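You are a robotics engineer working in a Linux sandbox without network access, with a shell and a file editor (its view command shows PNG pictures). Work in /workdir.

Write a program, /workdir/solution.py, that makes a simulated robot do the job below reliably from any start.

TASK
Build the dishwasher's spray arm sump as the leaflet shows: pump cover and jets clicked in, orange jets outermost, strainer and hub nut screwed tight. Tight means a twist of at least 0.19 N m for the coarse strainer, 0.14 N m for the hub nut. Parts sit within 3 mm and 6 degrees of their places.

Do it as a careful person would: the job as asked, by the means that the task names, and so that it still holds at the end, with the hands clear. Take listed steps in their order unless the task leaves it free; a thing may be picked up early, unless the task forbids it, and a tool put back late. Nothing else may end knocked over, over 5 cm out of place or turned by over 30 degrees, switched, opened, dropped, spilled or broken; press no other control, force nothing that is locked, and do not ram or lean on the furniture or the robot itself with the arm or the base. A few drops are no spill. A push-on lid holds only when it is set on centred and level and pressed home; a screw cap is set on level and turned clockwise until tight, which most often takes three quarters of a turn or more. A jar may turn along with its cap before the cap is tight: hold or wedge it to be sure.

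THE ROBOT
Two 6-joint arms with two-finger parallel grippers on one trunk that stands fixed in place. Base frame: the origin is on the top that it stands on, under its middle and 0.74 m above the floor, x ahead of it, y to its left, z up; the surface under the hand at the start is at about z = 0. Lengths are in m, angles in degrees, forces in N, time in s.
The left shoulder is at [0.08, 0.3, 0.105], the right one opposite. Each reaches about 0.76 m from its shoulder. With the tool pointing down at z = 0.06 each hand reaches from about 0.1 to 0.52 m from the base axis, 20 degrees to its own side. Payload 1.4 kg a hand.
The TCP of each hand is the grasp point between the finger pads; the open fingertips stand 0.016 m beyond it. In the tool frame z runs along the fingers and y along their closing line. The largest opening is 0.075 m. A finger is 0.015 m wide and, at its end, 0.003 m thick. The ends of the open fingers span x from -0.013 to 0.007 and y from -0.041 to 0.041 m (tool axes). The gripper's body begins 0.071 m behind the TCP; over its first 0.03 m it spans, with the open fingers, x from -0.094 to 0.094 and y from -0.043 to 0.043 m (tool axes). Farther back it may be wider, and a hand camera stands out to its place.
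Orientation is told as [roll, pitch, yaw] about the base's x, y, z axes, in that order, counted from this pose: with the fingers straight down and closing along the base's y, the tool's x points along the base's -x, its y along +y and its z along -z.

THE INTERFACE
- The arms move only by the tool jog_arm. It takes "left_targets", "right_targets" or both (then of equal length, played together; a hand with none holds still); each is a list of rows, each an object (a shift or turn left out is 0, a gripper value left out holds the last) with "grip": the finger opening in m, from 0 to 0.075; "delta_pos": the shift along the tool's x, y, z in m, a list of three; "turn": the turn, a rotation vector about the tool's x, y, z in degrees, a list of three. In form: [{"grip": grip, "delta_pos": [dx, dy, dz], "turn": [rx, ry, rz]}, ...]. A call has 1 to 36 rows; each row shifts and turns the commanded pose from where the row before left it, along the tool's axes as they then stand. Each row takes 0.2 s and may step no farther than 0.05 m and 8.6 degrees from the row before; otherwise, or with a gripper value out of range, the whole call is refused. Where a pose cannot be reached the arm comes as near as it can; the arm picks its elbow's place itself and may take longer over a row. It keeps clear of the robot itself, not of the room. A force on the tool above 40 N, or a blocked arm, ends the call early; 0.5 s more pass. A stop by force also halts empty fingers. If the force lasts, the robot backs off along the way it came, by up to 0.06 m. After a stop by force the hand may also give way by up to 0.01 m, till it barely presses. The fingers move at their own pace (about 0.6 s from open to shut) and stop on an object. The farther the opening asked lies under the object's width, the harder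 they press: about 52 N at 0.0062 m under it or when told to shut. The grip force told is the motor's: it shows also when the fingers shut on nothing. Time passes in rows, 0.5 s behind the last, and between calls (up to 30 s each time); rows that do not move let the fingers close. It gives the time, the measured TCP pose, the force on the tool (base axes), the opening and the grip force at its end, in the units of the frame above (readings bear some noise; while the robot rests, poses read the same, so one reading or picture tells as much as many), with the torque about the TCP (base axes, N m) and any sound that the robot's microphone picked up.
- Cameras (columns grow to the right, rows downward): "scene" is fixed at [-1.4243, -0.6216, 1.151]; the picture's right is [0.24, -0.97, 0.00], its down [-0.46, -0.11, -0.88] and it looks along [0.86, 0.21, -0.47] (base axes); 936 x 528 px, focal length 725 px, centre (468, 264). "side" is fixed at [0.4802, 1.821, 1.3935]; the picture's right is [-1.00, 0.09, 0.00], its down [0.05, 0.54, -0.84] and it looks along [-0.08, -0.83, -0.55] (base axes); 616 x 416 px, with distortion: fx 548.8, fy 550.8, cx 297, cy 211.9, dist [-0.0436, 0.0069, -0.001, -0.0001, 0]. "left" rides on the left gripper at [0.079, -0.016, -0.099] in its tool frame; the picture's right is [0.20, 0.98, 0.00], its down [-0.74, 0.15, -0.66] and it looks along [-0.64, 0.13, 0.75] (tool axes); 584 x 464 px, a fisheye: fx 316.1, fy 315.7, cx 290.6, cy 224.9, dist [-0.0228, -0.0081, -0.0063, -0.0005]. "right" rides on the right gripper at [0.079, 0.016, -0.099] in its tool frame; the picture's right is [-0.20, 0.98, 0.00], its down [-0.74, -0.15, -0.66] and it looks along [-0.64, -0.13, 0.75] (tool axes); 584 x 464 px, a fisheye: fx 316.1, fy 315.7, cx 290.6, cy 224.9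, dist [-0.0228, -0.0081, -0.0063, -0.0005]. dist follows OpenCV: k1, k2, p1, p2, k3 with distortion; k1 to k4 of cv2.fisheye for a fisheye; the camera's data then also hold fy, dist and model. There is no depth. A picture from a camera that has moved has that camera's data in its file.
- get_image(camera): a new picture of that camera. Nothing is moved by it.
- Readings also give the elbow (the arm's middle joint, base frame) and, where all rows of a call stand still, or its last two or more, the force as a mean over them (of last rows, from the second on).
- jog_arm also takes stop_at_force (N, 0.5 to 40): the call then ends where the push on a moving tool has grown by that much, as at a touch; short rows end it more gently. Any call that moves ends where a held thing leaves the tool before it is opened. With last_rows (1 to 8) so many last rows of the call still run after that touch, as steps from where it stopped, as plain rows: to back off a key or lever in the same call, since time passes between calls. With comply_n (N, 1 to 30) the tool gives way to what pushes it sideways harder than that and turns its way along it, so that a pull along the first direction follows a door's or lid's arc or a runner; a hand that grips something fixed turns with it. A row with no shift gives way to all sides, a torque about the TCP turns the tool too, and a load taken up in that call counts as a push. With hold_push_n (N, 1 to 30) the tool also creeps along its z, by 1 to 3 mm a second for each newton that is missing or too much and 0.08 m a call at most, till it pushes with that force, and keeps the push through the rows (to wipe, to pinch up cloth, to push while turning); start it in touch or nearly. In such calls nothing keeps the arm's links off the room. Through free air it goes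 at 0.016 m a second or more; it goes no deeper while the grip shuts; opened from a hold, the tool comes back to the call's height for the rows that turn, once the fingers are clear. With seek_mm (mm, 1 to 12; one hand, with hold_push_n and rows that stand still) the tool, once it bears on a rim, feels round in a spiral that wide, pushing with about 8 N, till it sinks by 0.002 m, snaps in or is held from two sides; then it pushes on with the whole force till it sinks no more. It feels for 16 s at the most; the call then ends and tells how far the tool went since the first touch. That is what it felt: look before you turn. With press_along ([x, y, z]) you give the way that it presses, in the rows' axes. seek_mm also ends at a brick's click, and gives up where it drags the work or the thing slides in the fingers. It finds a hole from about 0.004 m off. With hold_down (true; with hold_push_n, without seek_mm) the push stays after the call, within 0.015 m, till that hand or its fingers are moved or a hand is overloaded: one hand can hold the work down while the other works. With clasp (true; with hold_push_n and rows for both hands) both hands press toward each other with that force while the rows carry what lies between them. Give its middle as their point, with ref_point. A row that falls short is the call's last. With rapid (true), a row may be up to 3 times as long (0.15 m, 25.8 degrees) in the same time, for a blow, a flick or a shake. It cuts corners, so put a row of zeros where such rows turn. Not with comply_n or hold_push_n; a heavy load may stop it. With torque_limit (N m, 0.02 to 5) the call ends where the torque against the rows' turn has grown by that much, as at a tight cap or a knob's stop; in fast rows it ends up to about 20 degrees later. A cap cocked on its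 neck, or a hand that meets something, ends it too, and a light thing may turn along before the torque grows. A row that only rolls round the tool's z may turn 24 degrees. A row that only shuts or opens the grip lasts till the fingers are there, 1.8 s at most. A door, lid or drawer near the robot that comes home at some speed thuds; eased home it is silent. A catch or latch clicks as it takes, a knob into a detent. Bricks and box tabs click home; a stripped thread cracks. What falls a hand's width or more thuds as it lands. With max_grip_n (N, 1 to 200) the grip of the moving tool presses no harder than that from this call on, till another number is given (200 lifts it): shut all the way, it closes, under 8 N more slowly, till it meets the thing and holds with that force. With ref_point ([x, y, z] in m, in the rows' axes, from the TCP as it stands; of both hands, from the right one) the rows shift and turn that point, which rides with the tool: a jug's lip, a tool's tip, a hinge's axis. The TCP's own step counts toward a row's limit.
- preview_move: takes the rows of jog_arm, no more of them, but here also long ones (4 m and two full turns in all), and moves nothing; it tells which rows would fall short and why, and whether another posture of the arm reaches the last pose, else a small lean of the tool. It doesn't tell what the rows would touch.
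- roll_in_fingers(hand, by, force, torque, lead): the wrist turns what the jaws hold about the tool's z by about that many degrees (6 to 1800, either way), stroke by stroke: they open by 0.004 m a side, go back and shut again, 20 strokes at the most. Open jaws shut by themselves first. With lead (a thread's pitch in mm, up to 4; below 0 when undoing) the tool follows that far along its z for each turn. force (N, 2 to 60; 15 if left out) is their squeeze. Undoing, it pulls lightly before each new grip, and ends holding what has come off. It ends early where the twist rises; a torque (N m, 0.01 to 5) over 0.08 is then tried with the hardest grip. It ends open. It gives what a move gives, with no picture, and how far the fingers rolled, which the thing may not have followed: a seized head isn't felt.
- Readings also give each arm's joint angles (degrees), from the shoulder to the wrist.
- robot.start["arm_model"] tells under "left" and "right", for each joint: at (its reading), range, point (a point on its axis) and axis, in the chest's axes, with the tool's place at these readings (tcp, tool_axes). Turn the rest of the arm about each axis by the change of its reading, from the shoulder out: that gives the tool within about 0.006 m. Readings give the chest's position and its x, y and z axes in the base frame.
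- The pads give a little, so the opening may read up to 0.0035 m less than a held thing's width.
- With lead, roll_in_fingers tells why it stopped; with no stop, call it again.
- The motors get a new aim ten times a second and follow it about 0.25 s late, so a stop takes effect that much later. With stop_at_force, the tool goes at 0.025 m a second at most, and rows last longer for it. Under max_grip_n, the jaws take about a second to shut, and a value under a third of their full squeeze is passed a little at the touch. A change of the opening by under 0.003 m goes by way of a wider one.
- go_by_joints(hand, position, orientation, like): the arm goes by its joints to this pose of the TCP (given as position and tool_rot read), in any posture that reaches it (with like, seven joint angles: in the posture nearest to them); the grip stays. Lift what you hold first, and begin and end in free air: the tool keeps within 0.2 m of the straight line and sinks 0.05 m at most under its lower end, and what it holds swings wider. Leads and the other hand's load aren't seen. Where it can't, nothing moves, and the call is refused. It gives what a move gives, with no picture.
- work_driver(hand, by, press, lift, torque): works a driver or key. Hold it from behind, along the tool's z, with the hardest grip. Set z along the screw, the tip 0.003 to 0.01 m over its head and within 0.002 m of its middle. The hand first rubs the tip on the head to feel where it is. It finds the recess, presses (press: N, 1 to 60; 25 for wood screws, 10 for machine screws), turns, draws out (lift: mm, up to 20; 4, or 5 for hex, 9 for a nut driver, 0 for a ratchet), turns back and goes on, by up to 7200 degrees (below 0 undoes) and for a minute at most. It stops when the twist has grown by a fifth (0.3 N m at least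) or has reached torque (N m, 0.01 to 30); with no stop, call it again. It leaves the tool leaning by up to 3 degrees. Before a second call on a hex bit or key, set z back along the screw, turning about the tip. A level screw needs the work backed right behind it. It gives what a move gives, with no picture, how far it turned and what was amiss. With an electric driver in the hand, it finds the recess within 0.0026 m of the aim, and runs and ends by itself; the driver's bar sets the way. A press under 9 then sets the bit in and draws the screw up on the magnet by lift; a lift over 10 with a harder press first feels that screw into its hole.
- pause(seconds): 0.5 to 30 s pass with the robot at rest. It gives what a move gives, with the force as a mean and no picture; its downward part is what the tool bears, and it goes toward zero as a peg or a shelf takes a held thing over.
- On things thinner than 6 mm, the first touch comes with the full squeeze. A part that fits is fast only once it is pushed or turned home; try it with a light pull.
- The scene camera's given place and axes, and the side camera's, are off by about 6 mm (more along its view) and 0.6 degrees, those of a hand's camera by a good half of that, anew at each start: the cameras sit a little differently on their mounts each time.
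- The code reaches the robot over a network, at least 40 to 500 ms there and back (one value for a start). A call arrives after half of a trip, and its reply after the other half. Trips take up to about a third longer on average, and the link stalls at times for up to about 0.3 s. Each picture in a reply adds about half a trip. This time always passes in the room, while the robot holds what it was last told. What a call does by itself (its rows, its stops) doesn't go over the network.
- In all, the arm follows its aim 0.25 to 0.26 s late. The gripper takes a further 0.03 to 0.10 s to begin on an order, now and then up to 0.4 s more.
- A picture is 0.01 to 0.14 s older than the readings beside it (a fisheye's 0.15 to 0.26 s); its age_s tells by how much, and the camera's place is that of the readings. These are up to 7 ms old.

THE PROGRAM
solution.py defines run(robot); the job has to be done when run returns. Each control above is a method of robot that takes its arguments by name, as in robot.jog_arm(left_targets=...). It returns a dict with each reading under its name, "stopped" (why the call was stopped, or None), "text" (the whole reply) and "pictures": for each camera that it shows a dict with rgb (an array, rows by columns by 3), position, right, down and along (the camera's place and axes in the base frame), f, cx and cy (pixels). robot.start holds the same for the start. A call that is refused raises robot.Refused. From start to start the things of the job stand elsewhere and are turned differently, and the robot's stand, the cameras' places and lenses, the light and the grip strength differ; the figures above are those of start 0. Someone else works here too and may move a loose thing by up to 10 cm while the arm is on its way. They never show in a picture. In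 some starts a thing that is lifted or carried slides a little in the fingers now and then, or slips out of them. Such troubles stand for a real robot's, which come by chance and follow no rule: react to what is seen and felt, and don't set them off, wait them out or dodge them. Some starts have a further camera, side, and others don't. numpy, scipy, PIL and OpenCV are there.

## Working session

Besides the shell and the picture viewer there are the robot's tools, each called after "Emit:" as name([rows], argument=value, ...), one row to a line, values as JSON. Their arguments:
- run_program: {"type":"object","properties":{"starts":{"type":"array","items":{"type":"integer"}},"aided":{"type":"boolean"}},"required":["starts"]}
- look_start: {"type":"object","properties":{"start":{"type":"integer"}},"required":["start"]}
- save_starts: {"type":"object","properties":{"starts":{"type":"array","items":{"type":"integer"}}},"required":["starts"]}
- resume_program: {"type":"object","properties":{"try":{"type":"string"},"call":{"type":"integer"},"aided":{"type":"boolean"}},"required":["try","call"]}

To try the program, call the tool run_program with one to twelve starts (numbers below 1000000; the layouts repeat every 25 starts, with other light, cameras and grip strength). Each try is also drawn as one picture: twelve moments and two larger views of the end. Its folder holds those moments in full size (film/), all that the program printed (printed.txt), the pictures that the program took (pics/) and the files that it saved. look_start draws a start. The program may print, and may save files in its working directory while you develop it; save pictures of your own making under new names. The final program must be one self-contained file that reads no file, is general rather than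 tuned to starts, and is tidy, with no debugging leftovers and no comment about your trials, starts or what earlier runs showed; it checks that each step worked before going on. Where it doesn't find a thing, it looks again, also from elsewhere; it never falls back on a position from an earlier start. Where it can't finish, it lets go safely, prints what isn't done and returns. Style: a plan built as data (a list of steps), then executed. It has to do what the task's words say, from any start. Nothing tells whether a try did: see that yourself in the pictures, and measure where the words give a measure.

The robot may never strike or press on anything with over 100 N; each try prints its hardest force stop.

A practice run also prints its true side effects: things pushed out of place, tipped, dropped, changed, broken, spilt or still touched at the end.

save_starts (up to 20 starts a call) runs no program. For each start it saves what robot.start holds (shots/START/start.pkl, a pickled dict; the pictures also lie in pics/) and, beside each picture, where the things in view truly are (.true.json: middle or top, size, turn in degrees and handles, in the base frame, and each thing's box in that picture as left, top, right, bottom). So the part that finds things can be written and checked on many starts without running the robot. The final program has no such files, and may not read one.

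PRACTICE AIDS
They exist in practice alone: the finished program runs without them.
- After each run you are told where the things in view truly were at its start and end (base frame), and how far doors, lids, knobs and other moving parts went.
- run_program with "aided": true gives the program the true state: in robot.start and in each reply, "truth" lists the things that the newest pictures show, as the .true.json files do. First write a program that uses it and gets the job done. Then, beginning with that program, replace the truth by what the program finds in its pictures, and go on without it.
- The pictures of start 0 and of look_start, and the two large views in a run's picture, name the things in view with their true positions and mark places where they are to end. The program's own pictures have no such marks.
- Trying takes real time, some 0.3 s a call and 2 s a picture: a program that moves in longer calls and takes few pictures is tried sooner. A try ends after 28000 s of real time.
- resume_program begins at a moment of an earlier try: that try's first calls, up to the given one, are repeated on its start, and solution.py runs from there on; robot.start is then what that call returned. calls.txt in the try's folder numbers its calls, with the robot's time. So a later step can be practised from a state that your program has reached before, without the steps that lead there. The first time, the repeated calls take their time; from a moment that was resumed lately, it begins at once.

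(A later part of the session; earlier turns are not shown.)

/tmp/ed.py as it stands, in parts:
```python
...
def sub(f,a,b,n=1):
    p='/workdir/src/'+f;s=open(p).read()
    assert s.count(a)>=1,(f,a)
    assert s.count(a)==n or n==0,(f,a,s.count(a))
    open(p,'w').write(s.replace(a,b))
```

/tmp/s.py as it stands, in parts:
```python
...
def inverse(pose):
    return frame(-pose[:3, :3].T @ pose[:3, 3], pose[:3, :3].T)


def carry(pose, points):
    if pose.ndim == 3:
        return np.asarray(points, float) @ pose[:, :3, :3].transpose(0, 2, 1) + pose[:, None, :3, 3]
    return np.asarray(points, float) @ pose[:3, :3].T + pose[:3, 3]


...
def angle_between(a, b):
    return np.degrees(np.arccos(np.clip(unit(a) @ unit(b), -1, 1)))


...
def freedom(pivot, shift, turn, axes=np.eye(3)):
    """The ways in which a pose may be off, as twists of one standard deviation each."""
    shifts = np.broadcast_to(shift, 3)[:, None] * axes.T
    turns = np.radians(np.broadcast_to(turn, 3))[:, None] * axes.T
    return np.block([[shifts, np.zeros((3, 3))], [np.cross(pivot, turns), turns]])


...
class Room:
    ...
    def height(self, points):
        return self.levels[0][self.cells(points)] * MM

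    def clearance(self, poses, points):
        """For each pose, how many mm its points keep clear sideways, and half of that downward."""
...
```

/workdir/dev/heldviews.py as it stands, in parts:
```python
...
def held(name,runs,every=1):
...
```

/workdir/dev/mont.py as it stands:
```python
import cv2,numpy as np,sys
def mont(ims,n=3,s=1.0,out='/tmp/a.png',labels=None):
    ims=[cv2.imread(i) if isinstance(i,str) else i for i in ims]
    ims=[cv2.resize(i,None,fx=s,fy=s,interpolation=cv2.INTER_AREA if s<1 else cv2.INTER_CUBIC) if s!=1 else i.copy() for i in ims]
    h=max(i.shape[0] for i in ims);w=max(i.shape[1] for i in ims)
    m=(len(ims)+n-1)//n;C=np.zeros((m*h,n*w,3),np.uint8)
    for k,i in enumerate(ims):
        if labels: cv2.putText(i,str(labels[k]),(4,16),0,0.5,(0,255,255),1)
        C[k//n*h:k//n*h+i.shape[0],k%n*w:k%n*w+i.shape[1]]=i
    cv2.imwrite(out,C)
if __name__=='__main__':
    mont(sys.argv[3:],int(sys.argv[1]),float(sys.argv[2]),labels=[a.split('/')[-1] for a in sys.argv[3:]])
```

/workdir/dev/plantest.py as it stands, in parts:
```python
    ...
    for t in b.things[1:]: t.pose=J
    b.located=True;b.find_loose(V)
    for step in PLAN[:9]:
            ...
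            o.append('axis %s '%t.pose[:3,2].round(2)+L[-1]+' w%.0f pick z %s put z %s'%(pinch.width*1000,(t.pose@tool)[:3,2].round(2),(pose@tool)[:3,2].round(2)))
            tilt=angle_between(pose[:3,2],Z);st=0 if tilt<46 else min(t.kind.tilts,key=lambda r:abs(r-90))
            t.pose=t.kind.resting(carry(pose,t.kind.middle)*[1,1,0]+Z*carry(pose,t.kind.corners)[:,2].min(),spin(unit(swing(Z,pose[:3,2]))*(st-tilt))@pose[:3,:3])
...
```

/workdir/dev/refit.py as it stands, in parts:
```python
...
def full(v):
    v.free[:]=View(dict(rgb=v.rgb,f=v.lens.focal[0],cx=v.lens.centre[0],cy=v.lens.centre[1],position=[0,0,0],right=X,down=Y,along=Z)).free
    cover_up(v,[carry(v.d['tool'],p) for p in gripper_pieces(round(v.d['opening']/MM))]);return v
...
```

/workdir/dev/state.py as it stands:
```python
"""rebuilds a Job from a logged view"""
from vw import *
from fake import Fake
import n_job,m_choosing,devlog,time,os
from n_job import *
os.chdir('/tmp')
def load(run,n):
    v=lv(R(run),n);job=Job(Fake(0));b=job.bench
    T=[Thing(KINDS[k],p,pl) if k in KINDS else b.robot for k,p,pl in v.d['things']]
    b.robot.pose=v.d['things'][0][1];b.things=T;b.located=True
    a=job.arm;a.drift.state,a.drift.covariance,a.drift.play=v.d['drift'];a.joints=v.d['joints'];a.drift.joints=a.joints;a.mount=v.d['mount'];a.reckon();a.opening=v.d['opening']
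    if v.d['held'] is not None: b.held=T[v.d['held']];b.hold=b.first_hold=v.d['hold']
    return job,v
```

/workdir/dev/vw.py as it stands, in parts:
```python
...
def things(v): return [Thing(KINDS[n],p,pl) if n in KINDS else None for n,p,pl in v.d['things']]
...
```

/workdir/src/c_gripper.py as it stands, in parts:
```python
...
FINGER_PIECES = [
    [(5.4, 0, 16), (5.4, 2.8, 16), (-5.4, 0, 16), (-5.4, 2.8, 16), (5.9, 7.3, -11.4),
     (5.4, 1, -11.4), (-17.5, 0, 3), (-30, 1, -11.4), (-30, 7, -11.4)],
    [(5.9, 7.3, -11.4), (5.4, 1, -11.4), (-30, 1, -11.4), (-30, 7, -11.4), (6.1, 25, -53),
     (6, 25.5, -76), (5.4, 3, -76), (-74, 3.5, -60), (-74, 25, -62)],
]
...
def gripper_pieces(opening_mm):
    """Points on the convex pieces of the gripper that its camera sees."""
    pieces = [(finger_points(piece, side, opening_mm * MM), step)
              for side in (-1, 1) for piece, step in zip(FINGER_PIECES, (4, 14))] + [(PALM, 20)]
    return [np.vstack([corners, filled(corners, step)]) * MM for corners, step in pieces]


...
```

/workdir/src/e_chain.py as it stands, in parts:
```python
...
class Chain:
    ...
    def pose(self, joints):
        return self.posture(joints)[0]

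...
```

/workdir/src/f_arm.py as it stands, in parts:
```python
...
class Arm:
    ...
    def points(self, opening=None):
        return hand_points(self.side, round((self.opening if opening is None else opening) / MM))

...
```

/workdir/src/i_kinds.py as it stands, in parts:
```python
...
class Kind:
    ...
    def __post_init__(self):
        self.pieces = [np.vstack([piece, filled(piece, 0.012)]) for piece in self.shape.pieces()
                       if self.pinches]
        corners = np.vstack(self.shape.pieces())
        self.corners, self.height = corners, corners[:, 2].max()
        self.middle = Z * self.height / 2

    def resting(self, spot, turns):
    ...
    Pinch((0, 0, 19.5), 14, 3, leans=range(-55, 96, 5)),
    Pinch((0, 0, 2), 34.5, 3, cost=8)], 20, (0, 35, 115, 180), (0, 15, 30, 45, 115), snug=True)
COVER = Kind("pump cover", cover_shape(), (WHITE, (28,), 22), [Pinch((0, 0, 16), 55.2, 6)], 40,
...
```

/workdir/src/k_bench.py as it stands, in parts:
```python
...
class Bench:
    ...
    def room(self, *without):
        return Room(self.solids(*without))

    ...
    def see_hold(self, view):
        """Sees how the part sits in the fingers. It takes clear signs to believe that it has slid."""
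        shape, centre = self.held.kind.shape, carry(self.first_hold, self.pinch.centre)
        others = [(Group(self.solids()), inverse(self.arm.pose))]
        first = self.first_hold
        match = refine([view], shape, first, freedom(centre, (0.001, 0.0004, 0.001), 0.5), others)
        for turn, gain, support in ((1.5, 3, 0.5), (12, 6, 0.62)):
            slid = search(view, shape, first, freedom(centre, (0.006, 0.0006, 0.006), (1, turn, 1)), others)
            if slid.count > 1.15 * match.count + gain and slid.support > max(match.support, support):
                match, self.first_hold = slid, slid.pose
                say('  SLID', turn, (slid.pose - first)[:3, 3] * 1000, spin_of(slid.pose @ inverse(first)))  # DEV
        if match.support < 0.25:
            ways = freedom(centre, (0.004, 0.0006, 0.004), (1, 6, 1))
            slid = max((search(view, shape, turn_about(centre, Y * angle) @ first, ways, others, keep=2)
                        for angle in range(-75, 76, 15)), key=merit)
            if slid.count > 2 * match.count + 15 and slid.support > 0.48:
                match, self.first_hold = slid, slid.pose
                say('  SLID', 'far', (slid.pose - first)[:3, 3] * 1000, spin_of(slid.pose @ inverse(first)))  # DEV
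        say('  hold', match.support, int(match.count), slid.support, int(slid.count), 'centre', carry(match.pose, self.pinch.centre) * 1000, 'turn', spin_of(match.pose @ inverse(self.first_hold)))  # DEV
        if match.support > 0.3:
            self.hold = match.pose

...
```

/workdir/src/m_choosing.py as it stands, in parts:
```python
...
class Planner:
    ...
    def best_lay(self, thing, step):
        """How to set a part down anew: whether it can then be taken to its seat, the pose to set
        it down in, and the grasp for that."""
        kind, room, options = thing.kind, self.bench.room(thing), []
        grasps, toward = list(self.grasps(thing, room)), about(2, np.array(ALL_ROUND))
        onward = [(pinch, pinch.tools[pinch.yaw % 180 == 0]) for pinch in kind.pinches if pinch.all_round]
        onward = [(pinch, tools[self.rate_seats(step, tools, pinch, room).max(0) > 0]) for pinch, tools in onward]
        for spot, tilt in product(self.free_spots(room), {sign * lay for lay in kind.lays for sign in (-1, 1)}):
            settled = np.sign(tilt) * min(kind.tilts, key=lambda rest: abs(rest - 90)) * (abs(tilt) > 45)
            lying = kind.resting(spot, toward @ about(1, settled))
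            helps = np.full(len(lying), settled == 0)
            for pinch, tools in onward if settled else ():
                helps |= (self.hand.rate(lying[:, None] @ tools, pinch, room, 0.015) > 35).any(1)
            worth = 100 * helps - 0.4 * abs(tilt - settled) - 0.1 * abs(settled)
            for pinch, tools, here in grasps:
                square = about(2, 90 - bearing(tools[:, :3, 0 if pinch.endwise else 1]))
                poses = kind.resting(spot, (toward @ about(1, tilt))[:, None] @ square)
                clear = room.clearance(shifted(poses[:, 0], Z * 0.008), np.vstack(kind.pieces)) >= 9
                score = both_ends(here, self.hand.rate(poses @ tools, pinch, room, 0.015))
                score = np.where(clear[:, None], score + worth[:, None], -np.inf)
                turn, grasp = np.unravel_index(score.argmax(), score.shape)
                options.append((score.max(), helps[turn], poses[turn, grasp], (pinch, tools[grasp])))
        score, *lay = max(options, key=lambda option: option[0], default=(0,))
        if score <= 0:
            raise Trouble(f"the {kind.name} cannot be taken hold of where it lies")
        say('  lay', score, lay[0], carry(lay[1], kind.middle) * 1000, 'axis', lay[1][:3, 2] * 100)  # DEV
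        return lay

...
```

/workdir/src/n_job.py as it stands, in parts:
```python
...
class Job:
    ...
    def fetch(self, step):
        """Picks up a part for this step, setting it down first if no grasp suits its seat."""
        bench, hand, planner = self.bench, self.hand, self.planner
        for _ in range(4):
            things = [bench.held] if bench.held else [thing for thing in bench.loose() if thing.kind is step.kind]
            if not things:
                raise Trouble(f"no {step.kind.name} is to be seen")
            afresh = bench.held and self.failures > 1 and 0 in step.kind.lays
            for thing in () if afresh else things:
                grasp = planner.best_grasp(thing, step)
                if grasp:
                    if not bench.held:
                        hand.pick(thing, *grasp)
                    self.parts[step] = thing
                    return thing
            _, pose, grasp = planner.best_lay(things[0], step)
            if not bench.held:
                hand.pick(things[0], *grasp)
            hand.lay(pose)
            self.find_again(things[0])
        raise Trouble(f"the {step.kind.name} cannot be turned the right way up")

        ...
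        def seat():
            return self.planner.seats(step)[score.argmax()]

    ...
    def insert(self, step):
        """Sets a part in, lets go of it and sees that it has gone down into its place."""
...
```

View /tmp/a.png

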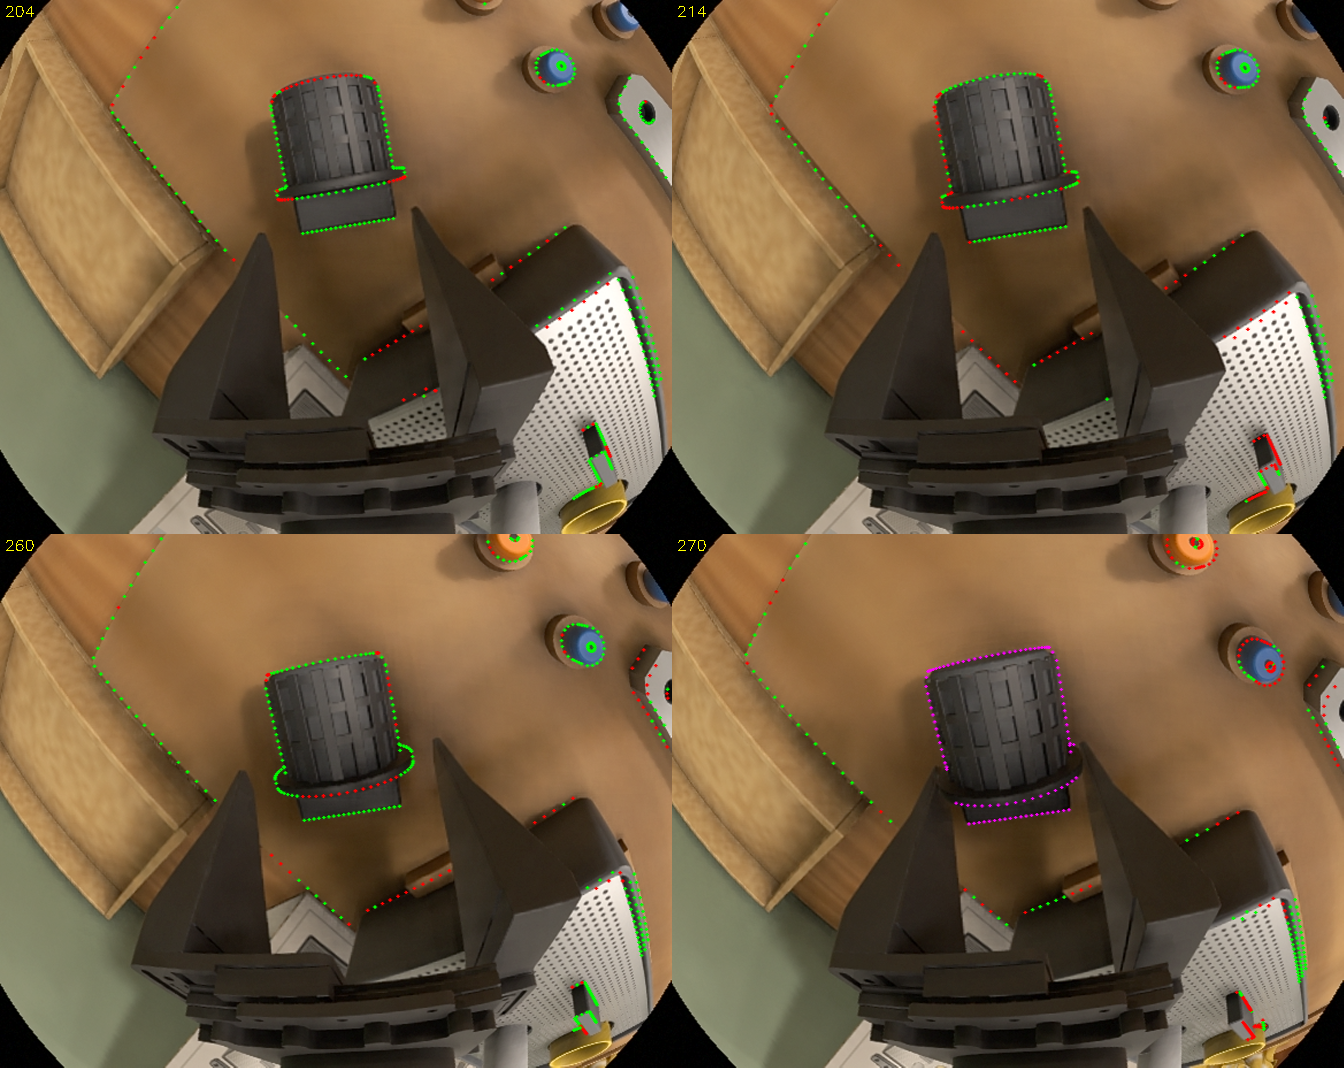

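```bash
cd /workdir; cat > /tmp/q.py <<'E'
import sys;sys.path.insert(0,'/workdir/dev')
from state import *
from scipy.spatial import cKDTree
for n in (214,270):
    job,v=load('018_start170',n);b=job.bench;t=b.one(STRAINER);room=b.room(t);T=v.d['tool']
    hp=job.arm.points();W=carry(T,hp)
    print(n,T[:3,3]*1000,T[:3,0].round(2),T[:3,2].round(2),room.clearance(T[None],hp))
    g=np.stack(np.meshgrid(np.arange(.3,.6,.002),np.arange(-.5,-.1,.002),0),-1).reshape(-1,3);g[:,2]=room.height(g)
    g=g[g[:,2]>0.045]
    L=carry(inverse(T),g)*1000
    d,i=cKDTree(hp*1000).query(L)
    for k in np.argsort(d)[:200:40]: print('  obstacle',(g[k]*1000).round(),'in tool',L[k].round(),'hand pt',(hp[i[k]]*1000).round(),d[k].round())
E
python3 /tmp/q.py; ls runs/018_start170/film | head -20; grep -n "WALL\|RIM\|POST" src/g_parts.py | head
```

```text
214 [ 436.1 -355.3   68.9] [-0.5 -0.8  0.3] [-0.  -0.4 -0.9] [6]
  obstacle [ 426. -284.   75.] in tool [-49.  43. -31.] hand pt [-45.  38. -28.] 7.0
  obstacle [ 408. -284.   75.] in tool [-39.  58. -31.] hand pt [-40.  46. -40.] 15.0
  obstacle [ 426. -270.   71.] in tool [-61.  51. -32.] hand pt [-51.  49. -48.] 18.0
  obstacle [ 422. -264.   71.] in tool [-64.  57. -34.] hand pt [-51.  49. -48.] 20.0
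  obstacle [ 430. -264.   71.] in tool [-68.  50. -34.] hand pt [-63.  51. -55.] 21.0
270 [ 424.4 -371.    54.9] [-0.5 -0.8  0.2] [ 0.1 -0.2 -1. ] [13]
  obstacle [ 412. -280.   75.] in tool [-67.  50. -42.] hand pt [-67.  48. -54.] 11.0
  obstacle [ 408. -278.   71.] in tool [-67.  56. -39.] hand pt [-67.  48. -54.] 16.0
  obstacle [ 432. -282.   75.] in tool [-75.  32. -41.] hand pt [-63.  32. -53.] 18.0
  obstacle [ 408. -266.   71.] in tool [-78.  61. -42.] hand pt [-67.  48. -54.] 20.0
  obstacle [ 388. -284.   75.] in tool [-52.  69. -43.] hand pt [-51.  47. -48.] 22.0
00_0s.png
01_67s.png
02_113s.png
03_176s.png
04_274s.png
05_426s.png
06_588s.png
07_769s.png
08_949s.png
09_1177s.png
10_1450s.png
11_1756s.png
7:BOARD, RIM, FLOOR = 18, 75.3, 22
9:PUMP, VALVE_SEAT, WELL, POST = (5.3, -68.3), (-39.7, -2.9), (-9.6, 74.4), (32.6, 0.1)
21:                (outer, RIM, (Z, side), GREY, LIGHT), (inner, RIM, (Z, -side), LIGHT, LIGHT),
25:        wall = np.array([(*outer[ends[0]], BOARD), (*inner[ends[1]], RIM)])
31:    return shape.lathe([(16, FLOOR), (16, SHOULDER), (8, SHOULDER), (8, STUD)], EITHER, POST, crease=LIGHT)
```

```bash
cd /workdir; sed -n '/===== insert impeller 0/,/===== click/p' runs/018_start158/dev.txt | grep -E "^grasp|  lay|TROUBLE|find imp|TRUE.*err|option|SLID|seat" | grep -vE "sight|look" | cut -c1-150; echo; sed -n '/===== screw coarse strainer 2/,/===== insert thr/p' runs/018_start170/dev.txt | grep -E "^grasp|  lay|TROUBLE|find |option|SLID|seat|probe|pressed|down" | cut -c1-150 | head -70
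```

```text
  option 34.50 24 0 41.31 -inf
  option 34.50 35 0 32.31 -inf
  lay 56.63 False [320.0 32.5 29.7] axis [90.6 0.0 -42.3]
grasp impeller width 34.50 tool z [23.0 -2.1 -97.3] joints [-41.1 43.8 52.9 72.4 7.8 -55.6]
  find impeller [80.5 107.1 326.1 30.7 32.1 120.4]
    TRUE [313.0 35.0 31.0] tilt 120 yaw 140.0 err [13.1 -4.3 1.1]
  option 34.50 71 0 34.83 -inf
  option 34.50 94 0 22.83 -inf
  lay 65.10 False [320.0 32.5 29.9] axis [90.6 0.0 -42.3]
grasp impeller width 34.50 tool z [7.8 2.8 -99.7] joints [48.9 37.4 57.5 81.0 -2.3 -43.2]
  find impeller [78.7 102.3 322.2 33.8 32.4 120.0]
    TRUE [309.0 38.0 31.0] tilt 120 yaw 135.0 err [13.2 -4.2 1.4]
  option 34.50 77 0 43.94 -inf
  option 34.50 103 0 31.94 -inf
  lay 65.10 False [320.0 32.5 29.9] axis [90.6 0.0 -42.3]
grasp impeller width 34.50 tool z [8.8 0.7 -99.6] joints [49.8 37.5 57.3 81.7 -3.6 -48.5]
  find impeller [79.6 103.5 323.0 32.1 32.0 120.8]
    TRUE [310.0 36.0 31.0] tilt 120 yaw 134.0 err [13.0 -3.9 1.0]
  option 34.50 81 0 44.13 -inf
  option 34.50 107 0 32.13 -inf
  lay 65.19 False [320.0 32.5 29.9] axis [90.6 0.0 -42.3]
grasp impeller width 34.50 tool z [16.1 0.2 -98.7] joints [51.0 34.4 62.0 77.7 -7.1 -50.4]
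  find impeller [78.7 100.8 321.0 33.8 32.4 120.0]
    TRUE [308.0 37.0 31.0] tilt 120 yaw 134.0 err [13.0 -3.2 1.4]
TROUBLE the impeller cannot be turned the right way up 
  option 34.50 63 0 38.89 -inf
  option 34.50 85 0 26.89 -inf
  lay 63.66 False [317.5 32.5 29.7] axis [90.6 0.0 -42.3]
grasp impeller width 34.50 tool z [-1.4 11.6 -99.3] joints [45.8 35.9 61.5 78.3 5.2 -50.2]
  find impeller [78.2 105.6 318.4 28.2 31.8 119.7]
    TRUE [306.0 32.0 31.0] tilt 120 yaw 136.0 err [12.4 -3.8 0.8]
  option 34.50 74 0 39.89 -inf
  option 34.50 92 0 27.89 -inf
  lay 121.65 True [317.5 32.5 38.6] axis [70.7 0.0 70.7]
grasp impeller width 34.50 tool z [-32.7 25.2 -91.1] joints [38.9 45.1 52.4 88.5 23.6 -41.4]
  find impeller [74.8 81.5 306.4 31.8 31.1 1.4]
    TRUE [293.0 36.0 31.0] tilt 0 yaw 22.0 err [13.4 -4.2 0.1]
  option 14.00 187 169 57.85 57.82
grasp impeller width 14.00 tool z [-7.4 13.1 -98.9] joints [55.5 33.2 63.5 79.5 7.7 64.1]
seat 57.80 joints [7.2 24.4 74.8 80.1 -10.1 -85.6]
  seat off [-4.9 6.5 49.5] [0.5 -0.4 0.5]
  seat off [3.2 0.9 20.2] [-0.1 0.4 1.4]
  seat off [-0.0 -0.4 17.2] [-0.3 1.3 4.1]
  seat off [-0.5 -0.2 0.6] [-0.5 2.4 -9.3]

  lay 178.82 True [312.5 60.0 44.5] axis [-96.1 25.7 10.5]
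  find coarse strainer [80.7 202.5 315.1 60.1 48.1 82.8]
  option 41.20 15 15 54.77 54.49
  option 55.40 97 53 51.58 51.34
grasp coarse strainer width 41.20 tool z [57.6 -21.3 -78.9] joints [76.9 39.7 66.4 79.4 -37.6 86.3]
seat 61.48 joints [19.6 19.6 76.2 68.7 40.9 67.0]
  seat off [-0.2 -3.3 63.1] [-2.1 0.3 0.2]
  seat off [0.2 -0.1 48.4] [0.5 -0.2 -0.3]
  probe got 34 33.82 [-0.0 0.0 0.0]
  probe got 25 21.22 [-0.0 0.0 0.0]
  probe got 16 15.12 [-0.0 0.0 0.0]
  probe got 7 13.35 [-0.0 0.0 0.0]
  probe got 3.50 12.68 [-0.0 0.0 0.0]
  down 12.68
  seat off [4.3 3.5 14.2] [0.9 -2.5 -4.9]
  seat off [4.0 -0.7 37.3] [-0.5 -2.4 -5.2]
  seat off [-1.7 0.9 46.0] [0.0 -0.5 -6.3]
  probe got 34 37.58 [-0.2 -1.0 0.0]
  pressed 34.16
  probe got 25 33.85 [-0.2 -1.0 0.0]
  pressed 33.23
  down 33.23
  seat off [0.0 0.7 33.7] [0.6 -0.2 -2.8]
  seat off [-1.2 0.2 44.0] [0.7 0.1 -2.9]
  seat off [-1.4 -0.5 47.6] [0.6 -0.1 -2.4]
  probe got 34 35.34 [1.2 0.8 0.0]
  probe got 25 34.56 [1.2 0.8 0.0]
  pressed 32.99
  down 32.99
  seat off [2.8 1.8 33.3] [-0.4 -0.6 2.5]
  seat off [2.3 1.9 47.7] [-0.3 -0.7 2.6]
  seat off [-0.7 0.6 47.6] [-0.6 -0.6 3.7]
  probe got 34 35.84 [-1.7 0.2 0.0]
  probe got 25 33.98 [-1.7 0.2 0.0]
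  pressed 33.67
  down 33.67
  seat off [0.5 2.9 34.1] [-0.7 -0.4 7.2]
  seat off [-1.3 2.6 47.0] [-0.7 -0.3 7.3]
  seat off [-0.8 0.6 47.6] [-0.8 0.1 6.8]
  probe got 34 33.85 [1.3 -1.5 0.0]
  probe got 25 33.12 [1.3 -1.5 0.0]
  pressed 32.53
  down 32.53
  SLID far [10.6 2.6 1.4] [-1.7 6.0 2.0]
  seat off [1.1 -6.7 25.4] [-5.4 1.7 11.1]
  seat off [4.8 -7.2 45.2] [-6.2 1.6 11.0]
  SLID 1.50 [-13.1 0.4 16.8] [-0.3 1.6 0.9]
  seat off [-2.7 18.7 46.3] [-0.8 0.5 4.9]
  probe got 34 41.13 [0.1 2.2 0.0]
  pressed 40.56
  down 40.56
  seat off [0.0 1.2 40.6] [0.8 -1.2 1.7]
  seat off [-0.5 0.4 45.5] [0.7 -1.1 1.7]
  seat off [-0.2 -0.3 48.1] [0.3 -0.4 2.3]
TROUBLE the coarse strainer does not go in 
  SLID 1.50 [12.5 0.9 -17.6] [-0.2 2.8 0.6]
  lay 180.31 True [312.5 60.0 48.1] axis [0.0 0.0 100.0]
  SLID 12 [-1.1 -0.2 1.7] [0.3 -7.2 -0.2]
  find coarse strainer []
  find coarse strainer [74.3 175.2 312.5 59.9 48.1 0.5]
  option 11.20 12 11 57.17 57.27
  option 41.20 20 19 57.30 57.27
  option 55.40 156 144 57.58 53.59
grasp coarse strainer width 41.20 tool z [33.3 -2.8 -94.3] joints [57.0 33.7 55.8 80.9 -17.1 -60.4]
seat 61.78 joints [30.1 23.5 65.2 74.5 10.5 30.8]
  seat off [-1.2 -5.7 58.1] [-1.3 0.8 -0.5]
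  seat off [-0.4 -0.4 47.7] [0.0 0.6 -0.0]
  probe got 34 34.97 [-0.0 0.0 0.0]
  probe got 25 24.96 [-0.0 0.0 0.0]
  probe got 16 16.81 [-0.0 0.0 0.0]
```

```bash
cd /workdir; sed -n '/===== screw coarse strainer 2/,/TROUBLE/p' runs/018_start170/dev.txt | sed -n '/^seat/,$p' | grep -vE "  miss|^    c" | sed -E 's/ resid \[[^]]*\]//; s/\.0([] ])/\1/g' | cut -c1-170 | head -48
```

```text
seat 61.48 joints [19.6 19.6 76.2 68.7 40.9 67]
  hold 0.17 21 0.49 57 centre [-1.7 0.2 7.9] turn [-0.1 -0 0.1]
  look 302 0.55 145 moved [-0.7 -0.6 -1.3] [-0.4 0.2 -0] TRUE [416 -91 133] tilt 8 yaw 178 err [-2.9 4 7.8]
  sight fine filter 0.68 103 by [-0.4 -0.7 0.5] [0 -0 0] at [413.2 -84.8 56.8] TRUE [420 -86 57] tilt 0 yaw -72 err [-6.4 1.9 -0.7]
  seat off [-0.2 -3.3 63.1] [-2.1 0.3 0.2]
  hold 0.23 28 0.39 42 centre [-1.5 0 8] turn [0 -0.1 -0]
  look 306 0.54 146 moved [-0.1 -0.1 -0.1] [-0.1 -0 -0] TRUE [416 -89 118] tilt 7 yaw 178 err [-2.8 3.6 7.9]
  sight fine filter 0.56 76 by [-0.1 -0.2 -0.2] [0 0 0] at [413.1 -85 56.6] TRUE [419 -86 57] tilt 0 yaw -72 err [-5.8 1.2 -0.2]
  seat off [0.2 -0.1 48.4] [0.5 -0.2 -0.3]
  probe got 34 33.82 [-0 0 0]
  probe got 25 21.22 [-0 0 0]
  probe got 16 15.12 [-0 0 0]
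  probe got 7 13.35 [-0 0 0]
  probe got 3.50 12.68 [-0 0 0]
  down 12.68
  hold 0.22 18 0.42 33 centre [-2 0.1 7.5] turn [-0.1 -0.1 0.1]
  look 318 0.60 155 moved [-0.9 0.3 1.3] [0.4 0.2 0] TRUE [420 -86 84] tilt 3 yaw 174 err [-4.4 4 7.6]
  sight fine filter 0.61 42 by [-0.5 -0 -0.1] [-0 -0 0] at [412.6 -85 56.5] TRUE [420 -87 57] tilt 0 yaw -73 err [-6.9 2 -0.4]
  seat off [4.3 3.5 14.2] [0.9 -2.5 -4.9]
  hold 0.17 20 0.41 41 centre [-1.6 -0 7.9] turn [0 -0 -0]
  look 320 0.54 150 moved [0.1 -0.6 -1.1] [0.1 0.2 -0.1] TRUE [420 -90 107] tilt 4 yaw 173 err [-4.7 4.6 7.7]
  sight fine filter 0.32 33 by [0.2 -0.3 -0.4] [0 -0 0] at [412.8 -85.4 56.1] TRUE [419 -89 80] tilt 3 yaw -73 err [-6.4 4 -23.5]
  seat off [4 -0.7 37.3] [-0.5 -2.4 -5.2]
  hold 0.17 21 0.36 46 centre [-2.1 0.2 7.5] turn [-0.2 -0.1 0.2]
  look 325 0.56 152 moved [0.1 -0.6 -0.4] [0.1 0.1 -0.1] TRUE [414 -88 115] tilt 4 yaw 173 err [-3.4 3.8 8.4]
  sight fine filter 0.16 21 by [-3 0.8 0.3] [0 0.1 0.1] at [409.6 -84.2 56.7] TRUE [414 -88 84] tilt 3 yaw -75 err [-1.4 3 -27.5]
  seat off [-1.7 0.9 46] [0 -0.5 -6.3]
  probe got 34 37.58 [-0.2 -1 0]
  pressed 34.16
  probe got 25 33.85 [-0.2 -1 0]
  pressed 33.23
  down 33.23
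  hold 0.24 24 0.42 42 centre [-1.8 0.1 7.8] turn [0 -0.1 -0]
  look 336 0.55 153 moved [0.2 0.7 0.5] [0.2 -0.2 0.2] TRUE [417 -89 103] tilt 5 yaw 176 err [-4.5 4.4 8.1]
  sight fine filter 0.23 20 by [-2.4 -0.2 -0.2] [0 0 0] at [410.2 -85.2 56.2] TRUE [416 -88 82] tilt 5 yaw -73 err [-3.4 3 -25.5]
  seat off [0 0.7 33.7] [0.6 -0.2 -2.8]
  hold 0.21 26 0.48 38 centre [-1.5 0.1 7.9] turn [-0 0.1 0]
  look 338 0.57 156 moved [-0.3 0.1 -0] [0.1 0.1 0] TRUE [415 -89 114] tilt 5 yaw 176 err [-3.6 3.8 7.5]
  sight fine filter 0.15 19 by [-2.7 0.5 -0.5] [0 0.1 -0] at [409.8 -84.5 56] TRUE [415 -91 84] tilt 1 yaw -77 err [-2.4 6 -27.5]
  seat off [-1.2 0.2 44] [0.7 0.1 -2.9]
  hold 0.23 29 0.54 46 centre [-1.5 0.1 8.2] turn [-0.1 0.1 0.1]
  look 340 0.58 158 moved [0 -0.2 -0.4] [0 0.1 -0] TRUE [415 -90 117] tilt 5 yaw 176 err [-3.9 4.2 8]
  sight fine filter 0.17 23 by [-3.1 0.5 -0.3] [0 0.1 0] at [409.5 -84.5 56.1] TRUE [414 -91 83] tilt 0 yaw -78 err [-1.4 6 -26.5]
  seat off [-1.4 -0.5 47.6] [0.6 -0.1 -2.4]
  probe got 34 35.34 [1.2 0.8 0]
  probe got 25 34.56 [1.2 0.8 0]
  pressed 32.99
  down 32.99
```

```bash
cd /workdir; cat dev/holdtest.py; grep -hE "^  hold" runs/01[78]_*/dev.txt | awk '{s=$2; if (s<0.25) a++; else if (s<0.35) b++; else c++} END {print a,b,c}'; for r in runs/01[78]_*; do awk -v r=$r '/^=====/{st=$0} /^  hold/{h=$0; if ($2<0.3) {getline; print r, st, substr(h,1,26), $2, substr($0,index($0,"TRUE"))}}' $r/dev.txt; done | sed -e 's/runs.//; s/=====//; s/\.0\([] ]\)/\1/g' | awk '{k=$1 $2 $3 $4 $5; n[k]++; if (n[k]<=2) print}' | cut -c1-170
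```

```text
from vw import *
from fake import Fake
import n_job,j_finding,k_bench,devlog,time,os
from n_job import *
os.chdir('/tmp');L=[]
j_finding.say=k_bench.say=lambda *a:L.append(' '.join(devlog.fmt(x) for x in a))
r=R(sys.argv[1]);job=Job(Fake(0));b=job.bench;first=True
for n in sys.argv[2:]:
    v=lv(r,int(n));T=things(v);b.things=[b.robot]+[t for t in T if t];b.held=T[v.d['held']]
    if first: b.hold=b.first_hold=v.d['hold'];b.pinch=b.held.kind.pinches[0];first=False
    job.arm.pose=v.d['tool'];v.pose=v.d['mount'];v.free[:]=True
    v.free=v.beside(gripper_pieces(round(v.d['opening']/MM)))
    L.clear();t0=time.time();b.see_hold(v);p=job.arm.pose@b.hold
    t=[t for t in v.d['truth'] if b.held.kind.name.split()[-1] in t['name']]
    print(n,'%.1fs'%(time.time()-t0),'tilt %.0f'%angle_between(p[:3,2],Z),t and t[0]['tilt'],[l[:60] for l in L])
46 25 1556
017_start103  insert thrust washer 0   hold 0.22 15 0.23 20 cen 312 TRUE [461 -157 177] tilt 5 yaw -72 err [-8.1 7 0.8]
017_start109  insert fine filter 0   hold 0.04 6 0.32 49 cent 227 TRUE [430 -87 85] tilt 29 yaw -93 err [13.3 5.4 -6]
017_start109  insert fine filter 0   hold 0.03 5 0.55 91 cent 230 TRUE [405 -89 119] tilt 35 yaw -92 err [13.2 6.5 -7.8]
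017_start109  insert fine filter 1   hold 0.09 14 0.13 21 cen 263 TRUE [355 -166 241] tilt 96 yaw -173 err [4.7 -2.8 -25.4]
017_start109  insert fine filter 1   hold 0.09 14 0.18 27 cen 265 TRUE [399 -92 146] tilt 57 yaw -77 err [19.1 12.2 -14.6]
017_start110  insert thrust washer 0   hold 0.26 19 0.26 24 cen 329 TRUE [459 -156 184] tilt 3 yaw -76 err [-6 -10.7 0.1]
017_start113  insert thrust washer 0   hold 0.28 20 0.27 21 cen 308 TRUE [458 -157 177] tilt 5 yaw -76 err [1.1 -1.4 0.6]
017_start117  insert thrust washer 0   hold 0.17 12 0.18 17 cen 278 TRUE [459 -158 174] tilt 1 yaw -90 err [-1.3 -2.1 -0.8]
017_start117  insert thrust washer 0   hold 0.23 16 0.27 19 cen 281 TRUE [464 -162 152] tilt 1 yaw -91 err [-1.5 -1.9 -0.5]
017_start118  insert thrust washer 0   hold 0.28 20 0.31 24 cen 378 TRUE [459 -156 176] tilt 2 yaw -77 err [0.2 -11 0.3]
017_start118  screw hub nut 0   hold 0.28 15 0.35 17 cen 483 TRUE [305 -331 40] tilt 179 yaw -57 err [-9.6 -3.5 0.5]
017_start119  insert fine filter 0   hold 0.18 23 0.60 78 cen 190 TRUE [424 -87 65] tilt 3 yaw -76 err [-1.6 -0.3 -2.9]
017_start119  insert thrust washer 0   hold 0.27 20 0.28 26 cen 304 TRUE [461 -159 180] tilt 3 yaw -74 err [-6 -1.3 0.2]
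017_start126  insert thrust washer 0   hold 0.27 19 0.26 20 cen 322 TRUE [459 -156 179] tilt 3 yaw -74 err [-6.6 -8 0.9]
017_start147  insert thrust washer 0   hold 0.17 12 0.25 17 cen 318 TRUE [456 -158 172] tilt 1 yaw -88 err [-4.6 3.5 -0.2]
017_start147  insert thrust washer 0   hold 0.24 16 0.32 22 cen 323 TRUE [464 -161 152] tilt 1 yaw -77 err [-4.8 4.3 -0.3]
018_start154  insert thrust washer 0   hold 0.23 17 0.30 21 cen 371 TRUE [462 -157 180] tilt 6 yaw -76 err [1.4 -1.1 1.3]
018_start158  insert thrust washer 0   hold 0.19 13 0.30 21 cen 496 TRUE [459 -156 180] tilt 3 yaw -77 err [2.5 -12.2 -0.1]
018_start159  insert thrust washer 0   hold 0.22 16 0.31 19 cen 324 TRUE [457 -160 171] tilt 1 yaw -88 err [-2.2 5.2 -0.1]
018_start159  insert thrust washer 0   hold 0.25 17 0.36 26 cen 329 TRUE [463 -162 153] tilt 1 yaw -91 err [-2.2 5.3 -0.7]
018_start164  insert thrust washer 0   hold 0.18 13 0.26 12 cen 332 TRUE [464 -158 178] tilt 2 yaw -89 err [-5.5 0.7 -0.8]
018_start166  insert thrust washer 0   hold 0.25 18 0.31 22 cen 311 TRUE [456 -154 178] tilt 2 yaw -72 err [-4.7 1.6 -0.3]
018_start167  insert thrust washer 0   hold 0.19 13 0.34 24 cen 280 TRUE [459 -158 176] tilt 4 yaw -60 err [0.4 -3.7 -0.4]
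018_start167  insert thrust washer 1   hold 0.27 20 0.20 17 cen 284 TRUE [463 -163 174] tilt 4 yaw -76 err [0.4 -3.9 -0.5]
018_start168  insert thrust washer 0   hold 0.29 22 0.33 27 cen 348 TRUE [461 -156 178] tilt 5 yaw -76 err [-2.2 -7 0.6]
018_start170  screw coarse strainer 2   hold 0.08 10 0.38 51 cen 300 TRUE [332 54 57] tilt 83 yaw -116 err [-18 6.1 -1.2]
018_start170  screw coarse strainer 2   hold 0.17 21 0.49 57 cen 302 TRUE [416 -91 133] tilt 8 yaw 178 err [-2.9 4 7.8]
018_start170  insert thrust washer 0   hold 0.26 18 0.29 21 cen 509 TRUE [455 -159 175] tilt 1 yaw -88 err [-2.2 4.1 -1.4]
018_start170  insert thrust washer 0   hold 0.28 20 0.29 22 cen 515 TRUE [460 -162 152] tilt 1 yaw -89 err [-2.8 3.7 -1.2]
```

```bash
cd /workdir; sed -n '/===== screw coarse strainer 2/,/TROUBLE/p' runs/018_start170/dev.txt | sed -n '/^grasp/,/^seat/p' | grep -vE "  miss" | sed -E 's/ resid \[[^]]*\]//; s/\.0([] ])/\1/g; s/ T\[.*//' | cut -c1-170 | tail -16; dev/py vw.py 018_start170 294 300 302 306 z
```

```text
    c289 r t494 [271.8 75 81] w58.6 g0 F [-0.8 0.8 1.5]
  look 290 0.67 144 moved [0 -0.5 -0.3] [-0.1 0 -0] 
  sight coarse strainer 0.84 123 by [-0.4 -0.6 -1.2] [0.1 0.2 -0.2] at [314.6 59.8 46.3] TRUE [323 60 45] tilt 83 yaw -107 err [-8 0.4 2.5]
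    c291 r t497 [277.9 74.8 76.9] w58.6 g0 F [-1.1 -0.3 2]
    c292 r t498 [275.6 70.8 70.2] w58.6 g0 F [0.3 1.9 0.9]
    c293 r t500 [282.3 70.1 63.2] w58.6 g0 F [-0.9 -0.1 3]
  look 294 0.69 119 moved [-0.3 -0.1 -0.6] [0.1 0.1 -0.1] 
  sight coarse strainer 0.85 125 by [-0.3 -0.3 -0.9] [0.3 0.1 -0] at [314.3 59.5 45.5] TRUE [323 60 45] tilt 83 yaw -107 err [-8.4 -0.2 1.3]
    c295 r t502 [284.9 68 55.4] w58.6 g0 F [-1 -0.3 2]
    c296 r t504 [285.7 67.2 54.3] w58.6 g0 F [-0.3 0 1.8]
    c297 r t505 [287.5 66.9 56.6] w58.6 g0 F [0.7 -0.4 2.2]
    c298 r t506 [288.2 66.6 56.4] w42 g41 F [0.8 -0.5 1.6]
    c299 r t508 [288.4 67.6 68.4] w42 g40 F [0.8 -3.1 -2.3]
  hold 0.08 10 0.38 51 centre [-1.6 0.1 8.1] turn [-0.1 -0.1 0.1]
  look 300 0.69 65 moved [0.1 1.4 -1.6] [0 0.2 0.2] TRUE [332 54 57] tilt 83 yaw -116 err [-18 6.1 -1.2]
seat 61.48 joints [19.6 19.6 76.2 68.7 40.9 67]
```

View /tmp/a.png

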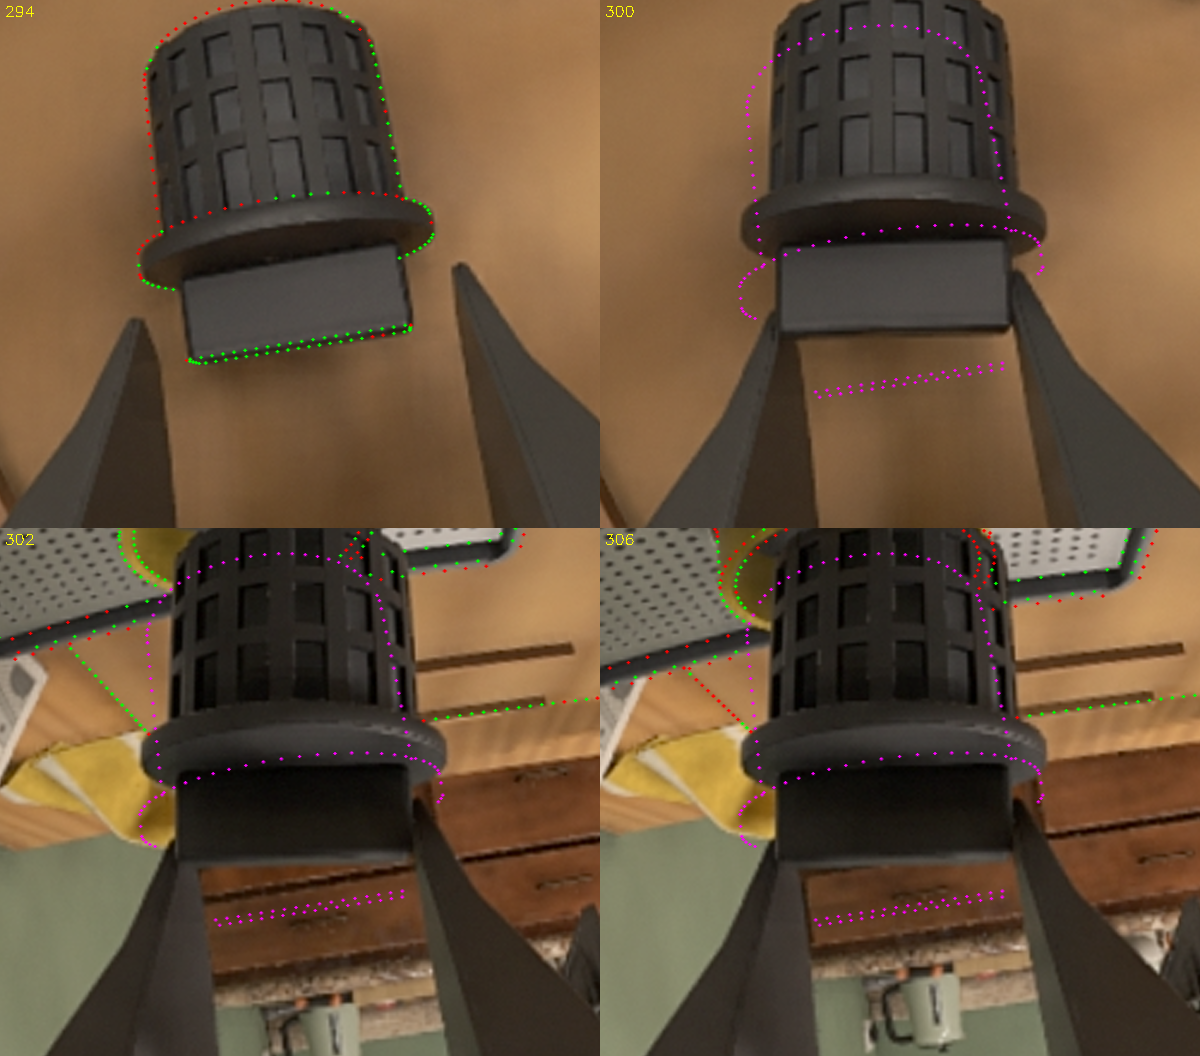

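```bash
cd /workdir; cat > /tmp/e1.py <<'E'
import sys;sys.path.insert(0,'/tmp')
from ed import sub
sub('k_bench.py','ways = freedom(centre, (0.004, 0.0006, 0.004), (1, 6, 1))','ways = freedom(centre, (0.005, 0.001, 0.005), (4, 6, 4))')
sub('k_bench.py','slid.count > 2 * match.count + 15 and slid.support > 0.48','slid.count > 2 * match.count + 10 and slid.support > 0.46')
sub('c_gripper.py','zip(FINGER_PIECES, (4, 14))','zip(FINGER_PIECES, (4, 8))')
sub('i_kinds.py','(0, 15, 30, 45, 115)','(0, 15, 30, 45, 55, 115)')
sub('m_choosing.py','''            settled = np.sign(tilt) * min(kind.tilts, key=lambda rest: abs(rest - 90)) * (abs(tilt) > 45)
''','''            stands = kind.stands and abs(tilt) < 60
            settled = 0 if stands else np.sign(tilt) * min(kind.tilts, key=lambda rest: abs(rest - 90))
''')
sub('m_choosing.py','''helps = np.full(len(lying), settled == 0)''','''helps = np.full(len(lying), stands)''')
sub('m_choosing.py','''in onward if settled else ():''','''in () if stands else onward:''')
sub('i_kinds.py','''        self.middle = Z * self.height / 2
''','''        self.middle, self.stands = Z * self.height / 2, 0 in self.lays
''')
sub('n_job.py','''        """Picks up a part for this step, setting it down first if no grasp suits its seat."""
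        bench, hand, planner = self.bench, self.hand, self.planner
        for _ in range(4):
''','''        """Picks up a part for this step. It is set down anew first if no grasp suits its seat, if it
        lies and had better be stood up, or if it keeps failing as it is held."""
        bench, hand, planner = self.bench, self.hand, self.planner
        for laid in range(5):
''')
sub('n_job.py','''            afresh = bench.held and self.failures > 1 and 0 in step.kind.lays
            for thing in () if afresh else things:
''','''            lying = laid < 2 and angle_between(things[0].pose[:3, 2], Z) > 60
            afresh = step.kind.stands and (lying or bench.held and self.failures > 1)
            for thing in () if afresh else things:
''')
E
python3 /tmp/e1.py; dev/py holdtest.py 018_start170 300 302 306; dev/py holdtest.py 018_start170 509 515;  dev/py holdtest.py 018_start167 280 284; dev/py holdtest.py 017_start117 278 281; dev/py holdtest.py 017_start109 227 230; sed -i 's/b.find_loose(V)/b.find_beside_sump(V)/' dev/plantest.py; head -30 dev/ds.py
```

```text
300 1.4s tilt 82 83 ['  SLID far [6.9 7.3 5.0] [-4.3 -0.3 6.3]', '  hold 0.84 112 0.84 112 centre [5.6 0.3 12.9] turn [0.0 0.0']
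302 0.3s tilt 8 8 ['  hold 0.60 79 0.59 80 centre [5.5 0.3 13.2] turn [-0.0 -0.1']
306 0.3s tilt 7 7 ['  hold 0.61 77 0.61 79 centre [5.6 0.3 12.9] turn [-0.1 -0.0']
509 0.3s tilt 1 1 ['  hold 0.26 18 0.37 26 centre [0.8 -0.0 11.8] turn [0.0 0.0 ']
515 0.2s tilt 0 1 ['  hold 0.28 20 0.27 19 centre [0.9 -0.1 11.8] turn [-0.0 -0.']
280 1.1s tilt 4 4 ['  hold 0.19 13 0.41 30 centre [-1.3 -0.1 9.6] turn [0.0 0.0 ']
284 0.3s tilt 4 4 ['  hold 0.27 20 0.20 17 centre [-1.3 0.0 9.6] turn [0.0 -0.0 ']
278 1.2s tilt 0 1 ['  hold 0.18 12 0.31 21 centre [-0.0 -0.0 11.1] turn [0.0 0.0']
281 1.1s tilt 0 1 ['  hold 0.23 16 0.36 24 centre [0.1 -0.0 11.1] turn [0.0 -0.0']
227 2.2s tilt 28 29 ['  SLID far [25.6 0.4 -16.9] [0.2 32.8 -0.1]', '  hold 0.50 107 0.50 107 centre [-0.7 0.7 10.3] turn [0.0 0.']
230 0.4s tilt 34 35 ['  SLID 1.50 [2.0 -0.6 -2.9] [0.1 0.6 -0.2]', '  hold 0.62 135 0.62 134 centre [0.8 0.3 7.9] turn [0.0 0.0 ']
"""survey data set: located views + truth"""
from sv import *
from i_kinds import *
import json,os
S=[26,28,29,31,33,37,38,40,42,43,45,47]
NAMES={'pump impeller':IMPELLER,'check valve':VALVE,'steel screen':SCREEN,'fine filter':FILTER,'thrust washer':WASHER,'new spray arm':SPRAY_ARM,'pump cover':COVER,'coarse strainer':STRAINER,'hub nut':NUT,'drive jet':ORANGE_JET,'wash jet':BLUE_JET}
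def truth(n):
    T={}
    for f in glob.glob(f'/workdir/shots/{n%25}/pics/*.true.json'):
        for t in json.load(open(f))['things']: T[t['name'],tuple(t['centre'])]=t
    return list(T.values())
def data(n):
    f='/tmp/loc%d.pkl'%n
    V=allv('/workdir/runs/009_start%d'%n)[:6]
    if not os.path.exists(f): pickle.dump([v.pose for v in located(n)[:6]],open(f,'wb'))
    for v,p in zip(V,pickle.load(open(f,'rb'))): v.raw,v.pose=v.pose,p
    return V
```

```bash
cd /workdir; sed -i 's/st=0 if tilt<46 else/st=0 if tilt<60 and t.kind.stands else/' dev/plantest.py; (dev/py plantest.py 26,28,29,31,33,37 > /tmp/p1.txt 2>&1 &) ; dev/py plantest.py 38,40,42,43,45,47 > /tmp/p2.txt 2>&1; sleep 20; cat /tmp/p1.txt /tmp/p2.txt | sed 's/  */ /g' | cut -c1-420
```

```text
26 coarse strainer ['axis [ 0.1 -1. 0.1] lay 151.93 True [130.0 -112.5 26.1] axis [49.7 -86.1 10.5] w60 pick z [ 0.3 -0.1 -0.9] put z [ 0.1 -0.1 -1. ]'] then [' option 11.20 9 9 53.13 54.49', ' option 55.40 67 28 53.58 46.88', ' option 55.40 76 36 42.57 46.00', ' option 60.10 17 0 42.60 -inf'] 0.5s
26 hub nut ['axis [-0. 0. -1.] lay 167.67 True [130.0 -112.5 16.0] axis [96.6 25.9 0.0] w32 pick z [ 0.7 -0.2 -0.7] put z [ 0.7 0.2 -0.7]'] then [' option 32.20 57 10 53.22 52.88', ' option 32.20 63 10 45.28 50.10'] 1.1s
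29 coarse strainer ['axis [-0. -1. 0.2] lay 155.41 True [140.0 -82.5 26.1] axis [-70.3 -70.3 10.5] w60 pick z [ 0.4 -0.2 -0.9] put z [-0.1 -0.1 -1. ]'] then [' option 55.40 42 4 50.54 45.19', ' option 55.40 50 6 41.60 41.49', ' option 60.10 20 0 46.50 -inf'] 0.4s
33 impeller ['axis [ 0.1 -0.9 -0.5] lay 145.82 True [317.5 55.0 38.9] axis [81.9 0.0 57.4] w34 pick z [ 0.2 0.2 -0.9] put z [ 0.8 -0. -0.6]'] then [' option 14.00 171 154 57.82 57.82'] 0.8s
38 coarse strainer ['axis [-0. -1. 0.1] lay 176.63 True [425.0 -427.5 44.3] axis [49.7 86.1 10.5] w55 pick z [ 0.1 -0.3 -0.9] put z [ 0.1 0.2 -1. ]'] then [' option 11.20 1 1 46.89 51.07', ' option 11.20 1 1 34.89 51.07', ' option 55.40 81 8 52.98 45.07', ' option 55.40 85 8 40.98 41.07', ' option 60.10 12 0 45.47 -inf'] 0.6s
40 impeller [] the impeller cannot be taken hold of where it lies [ 0.2 -0.3 0. ] [-0.7 -0. 0.7]
43 hub nut ['axis [ 0. -0. -1.] lay 149.32 True [130.0 -112.5 17.5] axis [93.3 25.0 -25.9] w32 pick z [-0.3 0.3 -0.9] put z [ 0.7 0.2 -0.6]'] then [' option 32.20 57 10 53.21 52.88', ' option 32.20 64 11 45.28 50.10'] 0.6s
45 coarse strainer ['axis [ 0. -1. 0.1] lay 173.95 True [425.0 -427.5 44.3] axis [49.7 86.1 10.5] w55 pick z [-0.1 -0.5 -0.9] put z [ 0.2 0.4 -0.9]'] then [' option 41.20 1 1 46.89 51.07', ' option 41.20 1 1 34.89 51.07', ' option 55.40 84 8 52.98 45.07', ' option 55.40 88 8 40.98 41.07', ' option 60.10 12 0 45.47 -inf'] 0.6s
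47 pump cover ['axis [-0.3 0. 0.9] lay 181.15 True [317.5 55.0 31.8] axis [0.0 0.0 100.0] w55 pick z [ 0.2 0.3 -0.9] put z [ 0.3 -0.1 -0.9]'] then [' option 55.20 168 138 57.30 54.00'] 0.7s
```

```bash
cd /workdir; X='^  miss|spot |  tilt |confirm |option|sump (True|False)|^  hold|^    c' W=150 dev/ar 018_start166 1 75 0 | sed -n '/^seat/,$p'
```

```text
(no output)
```

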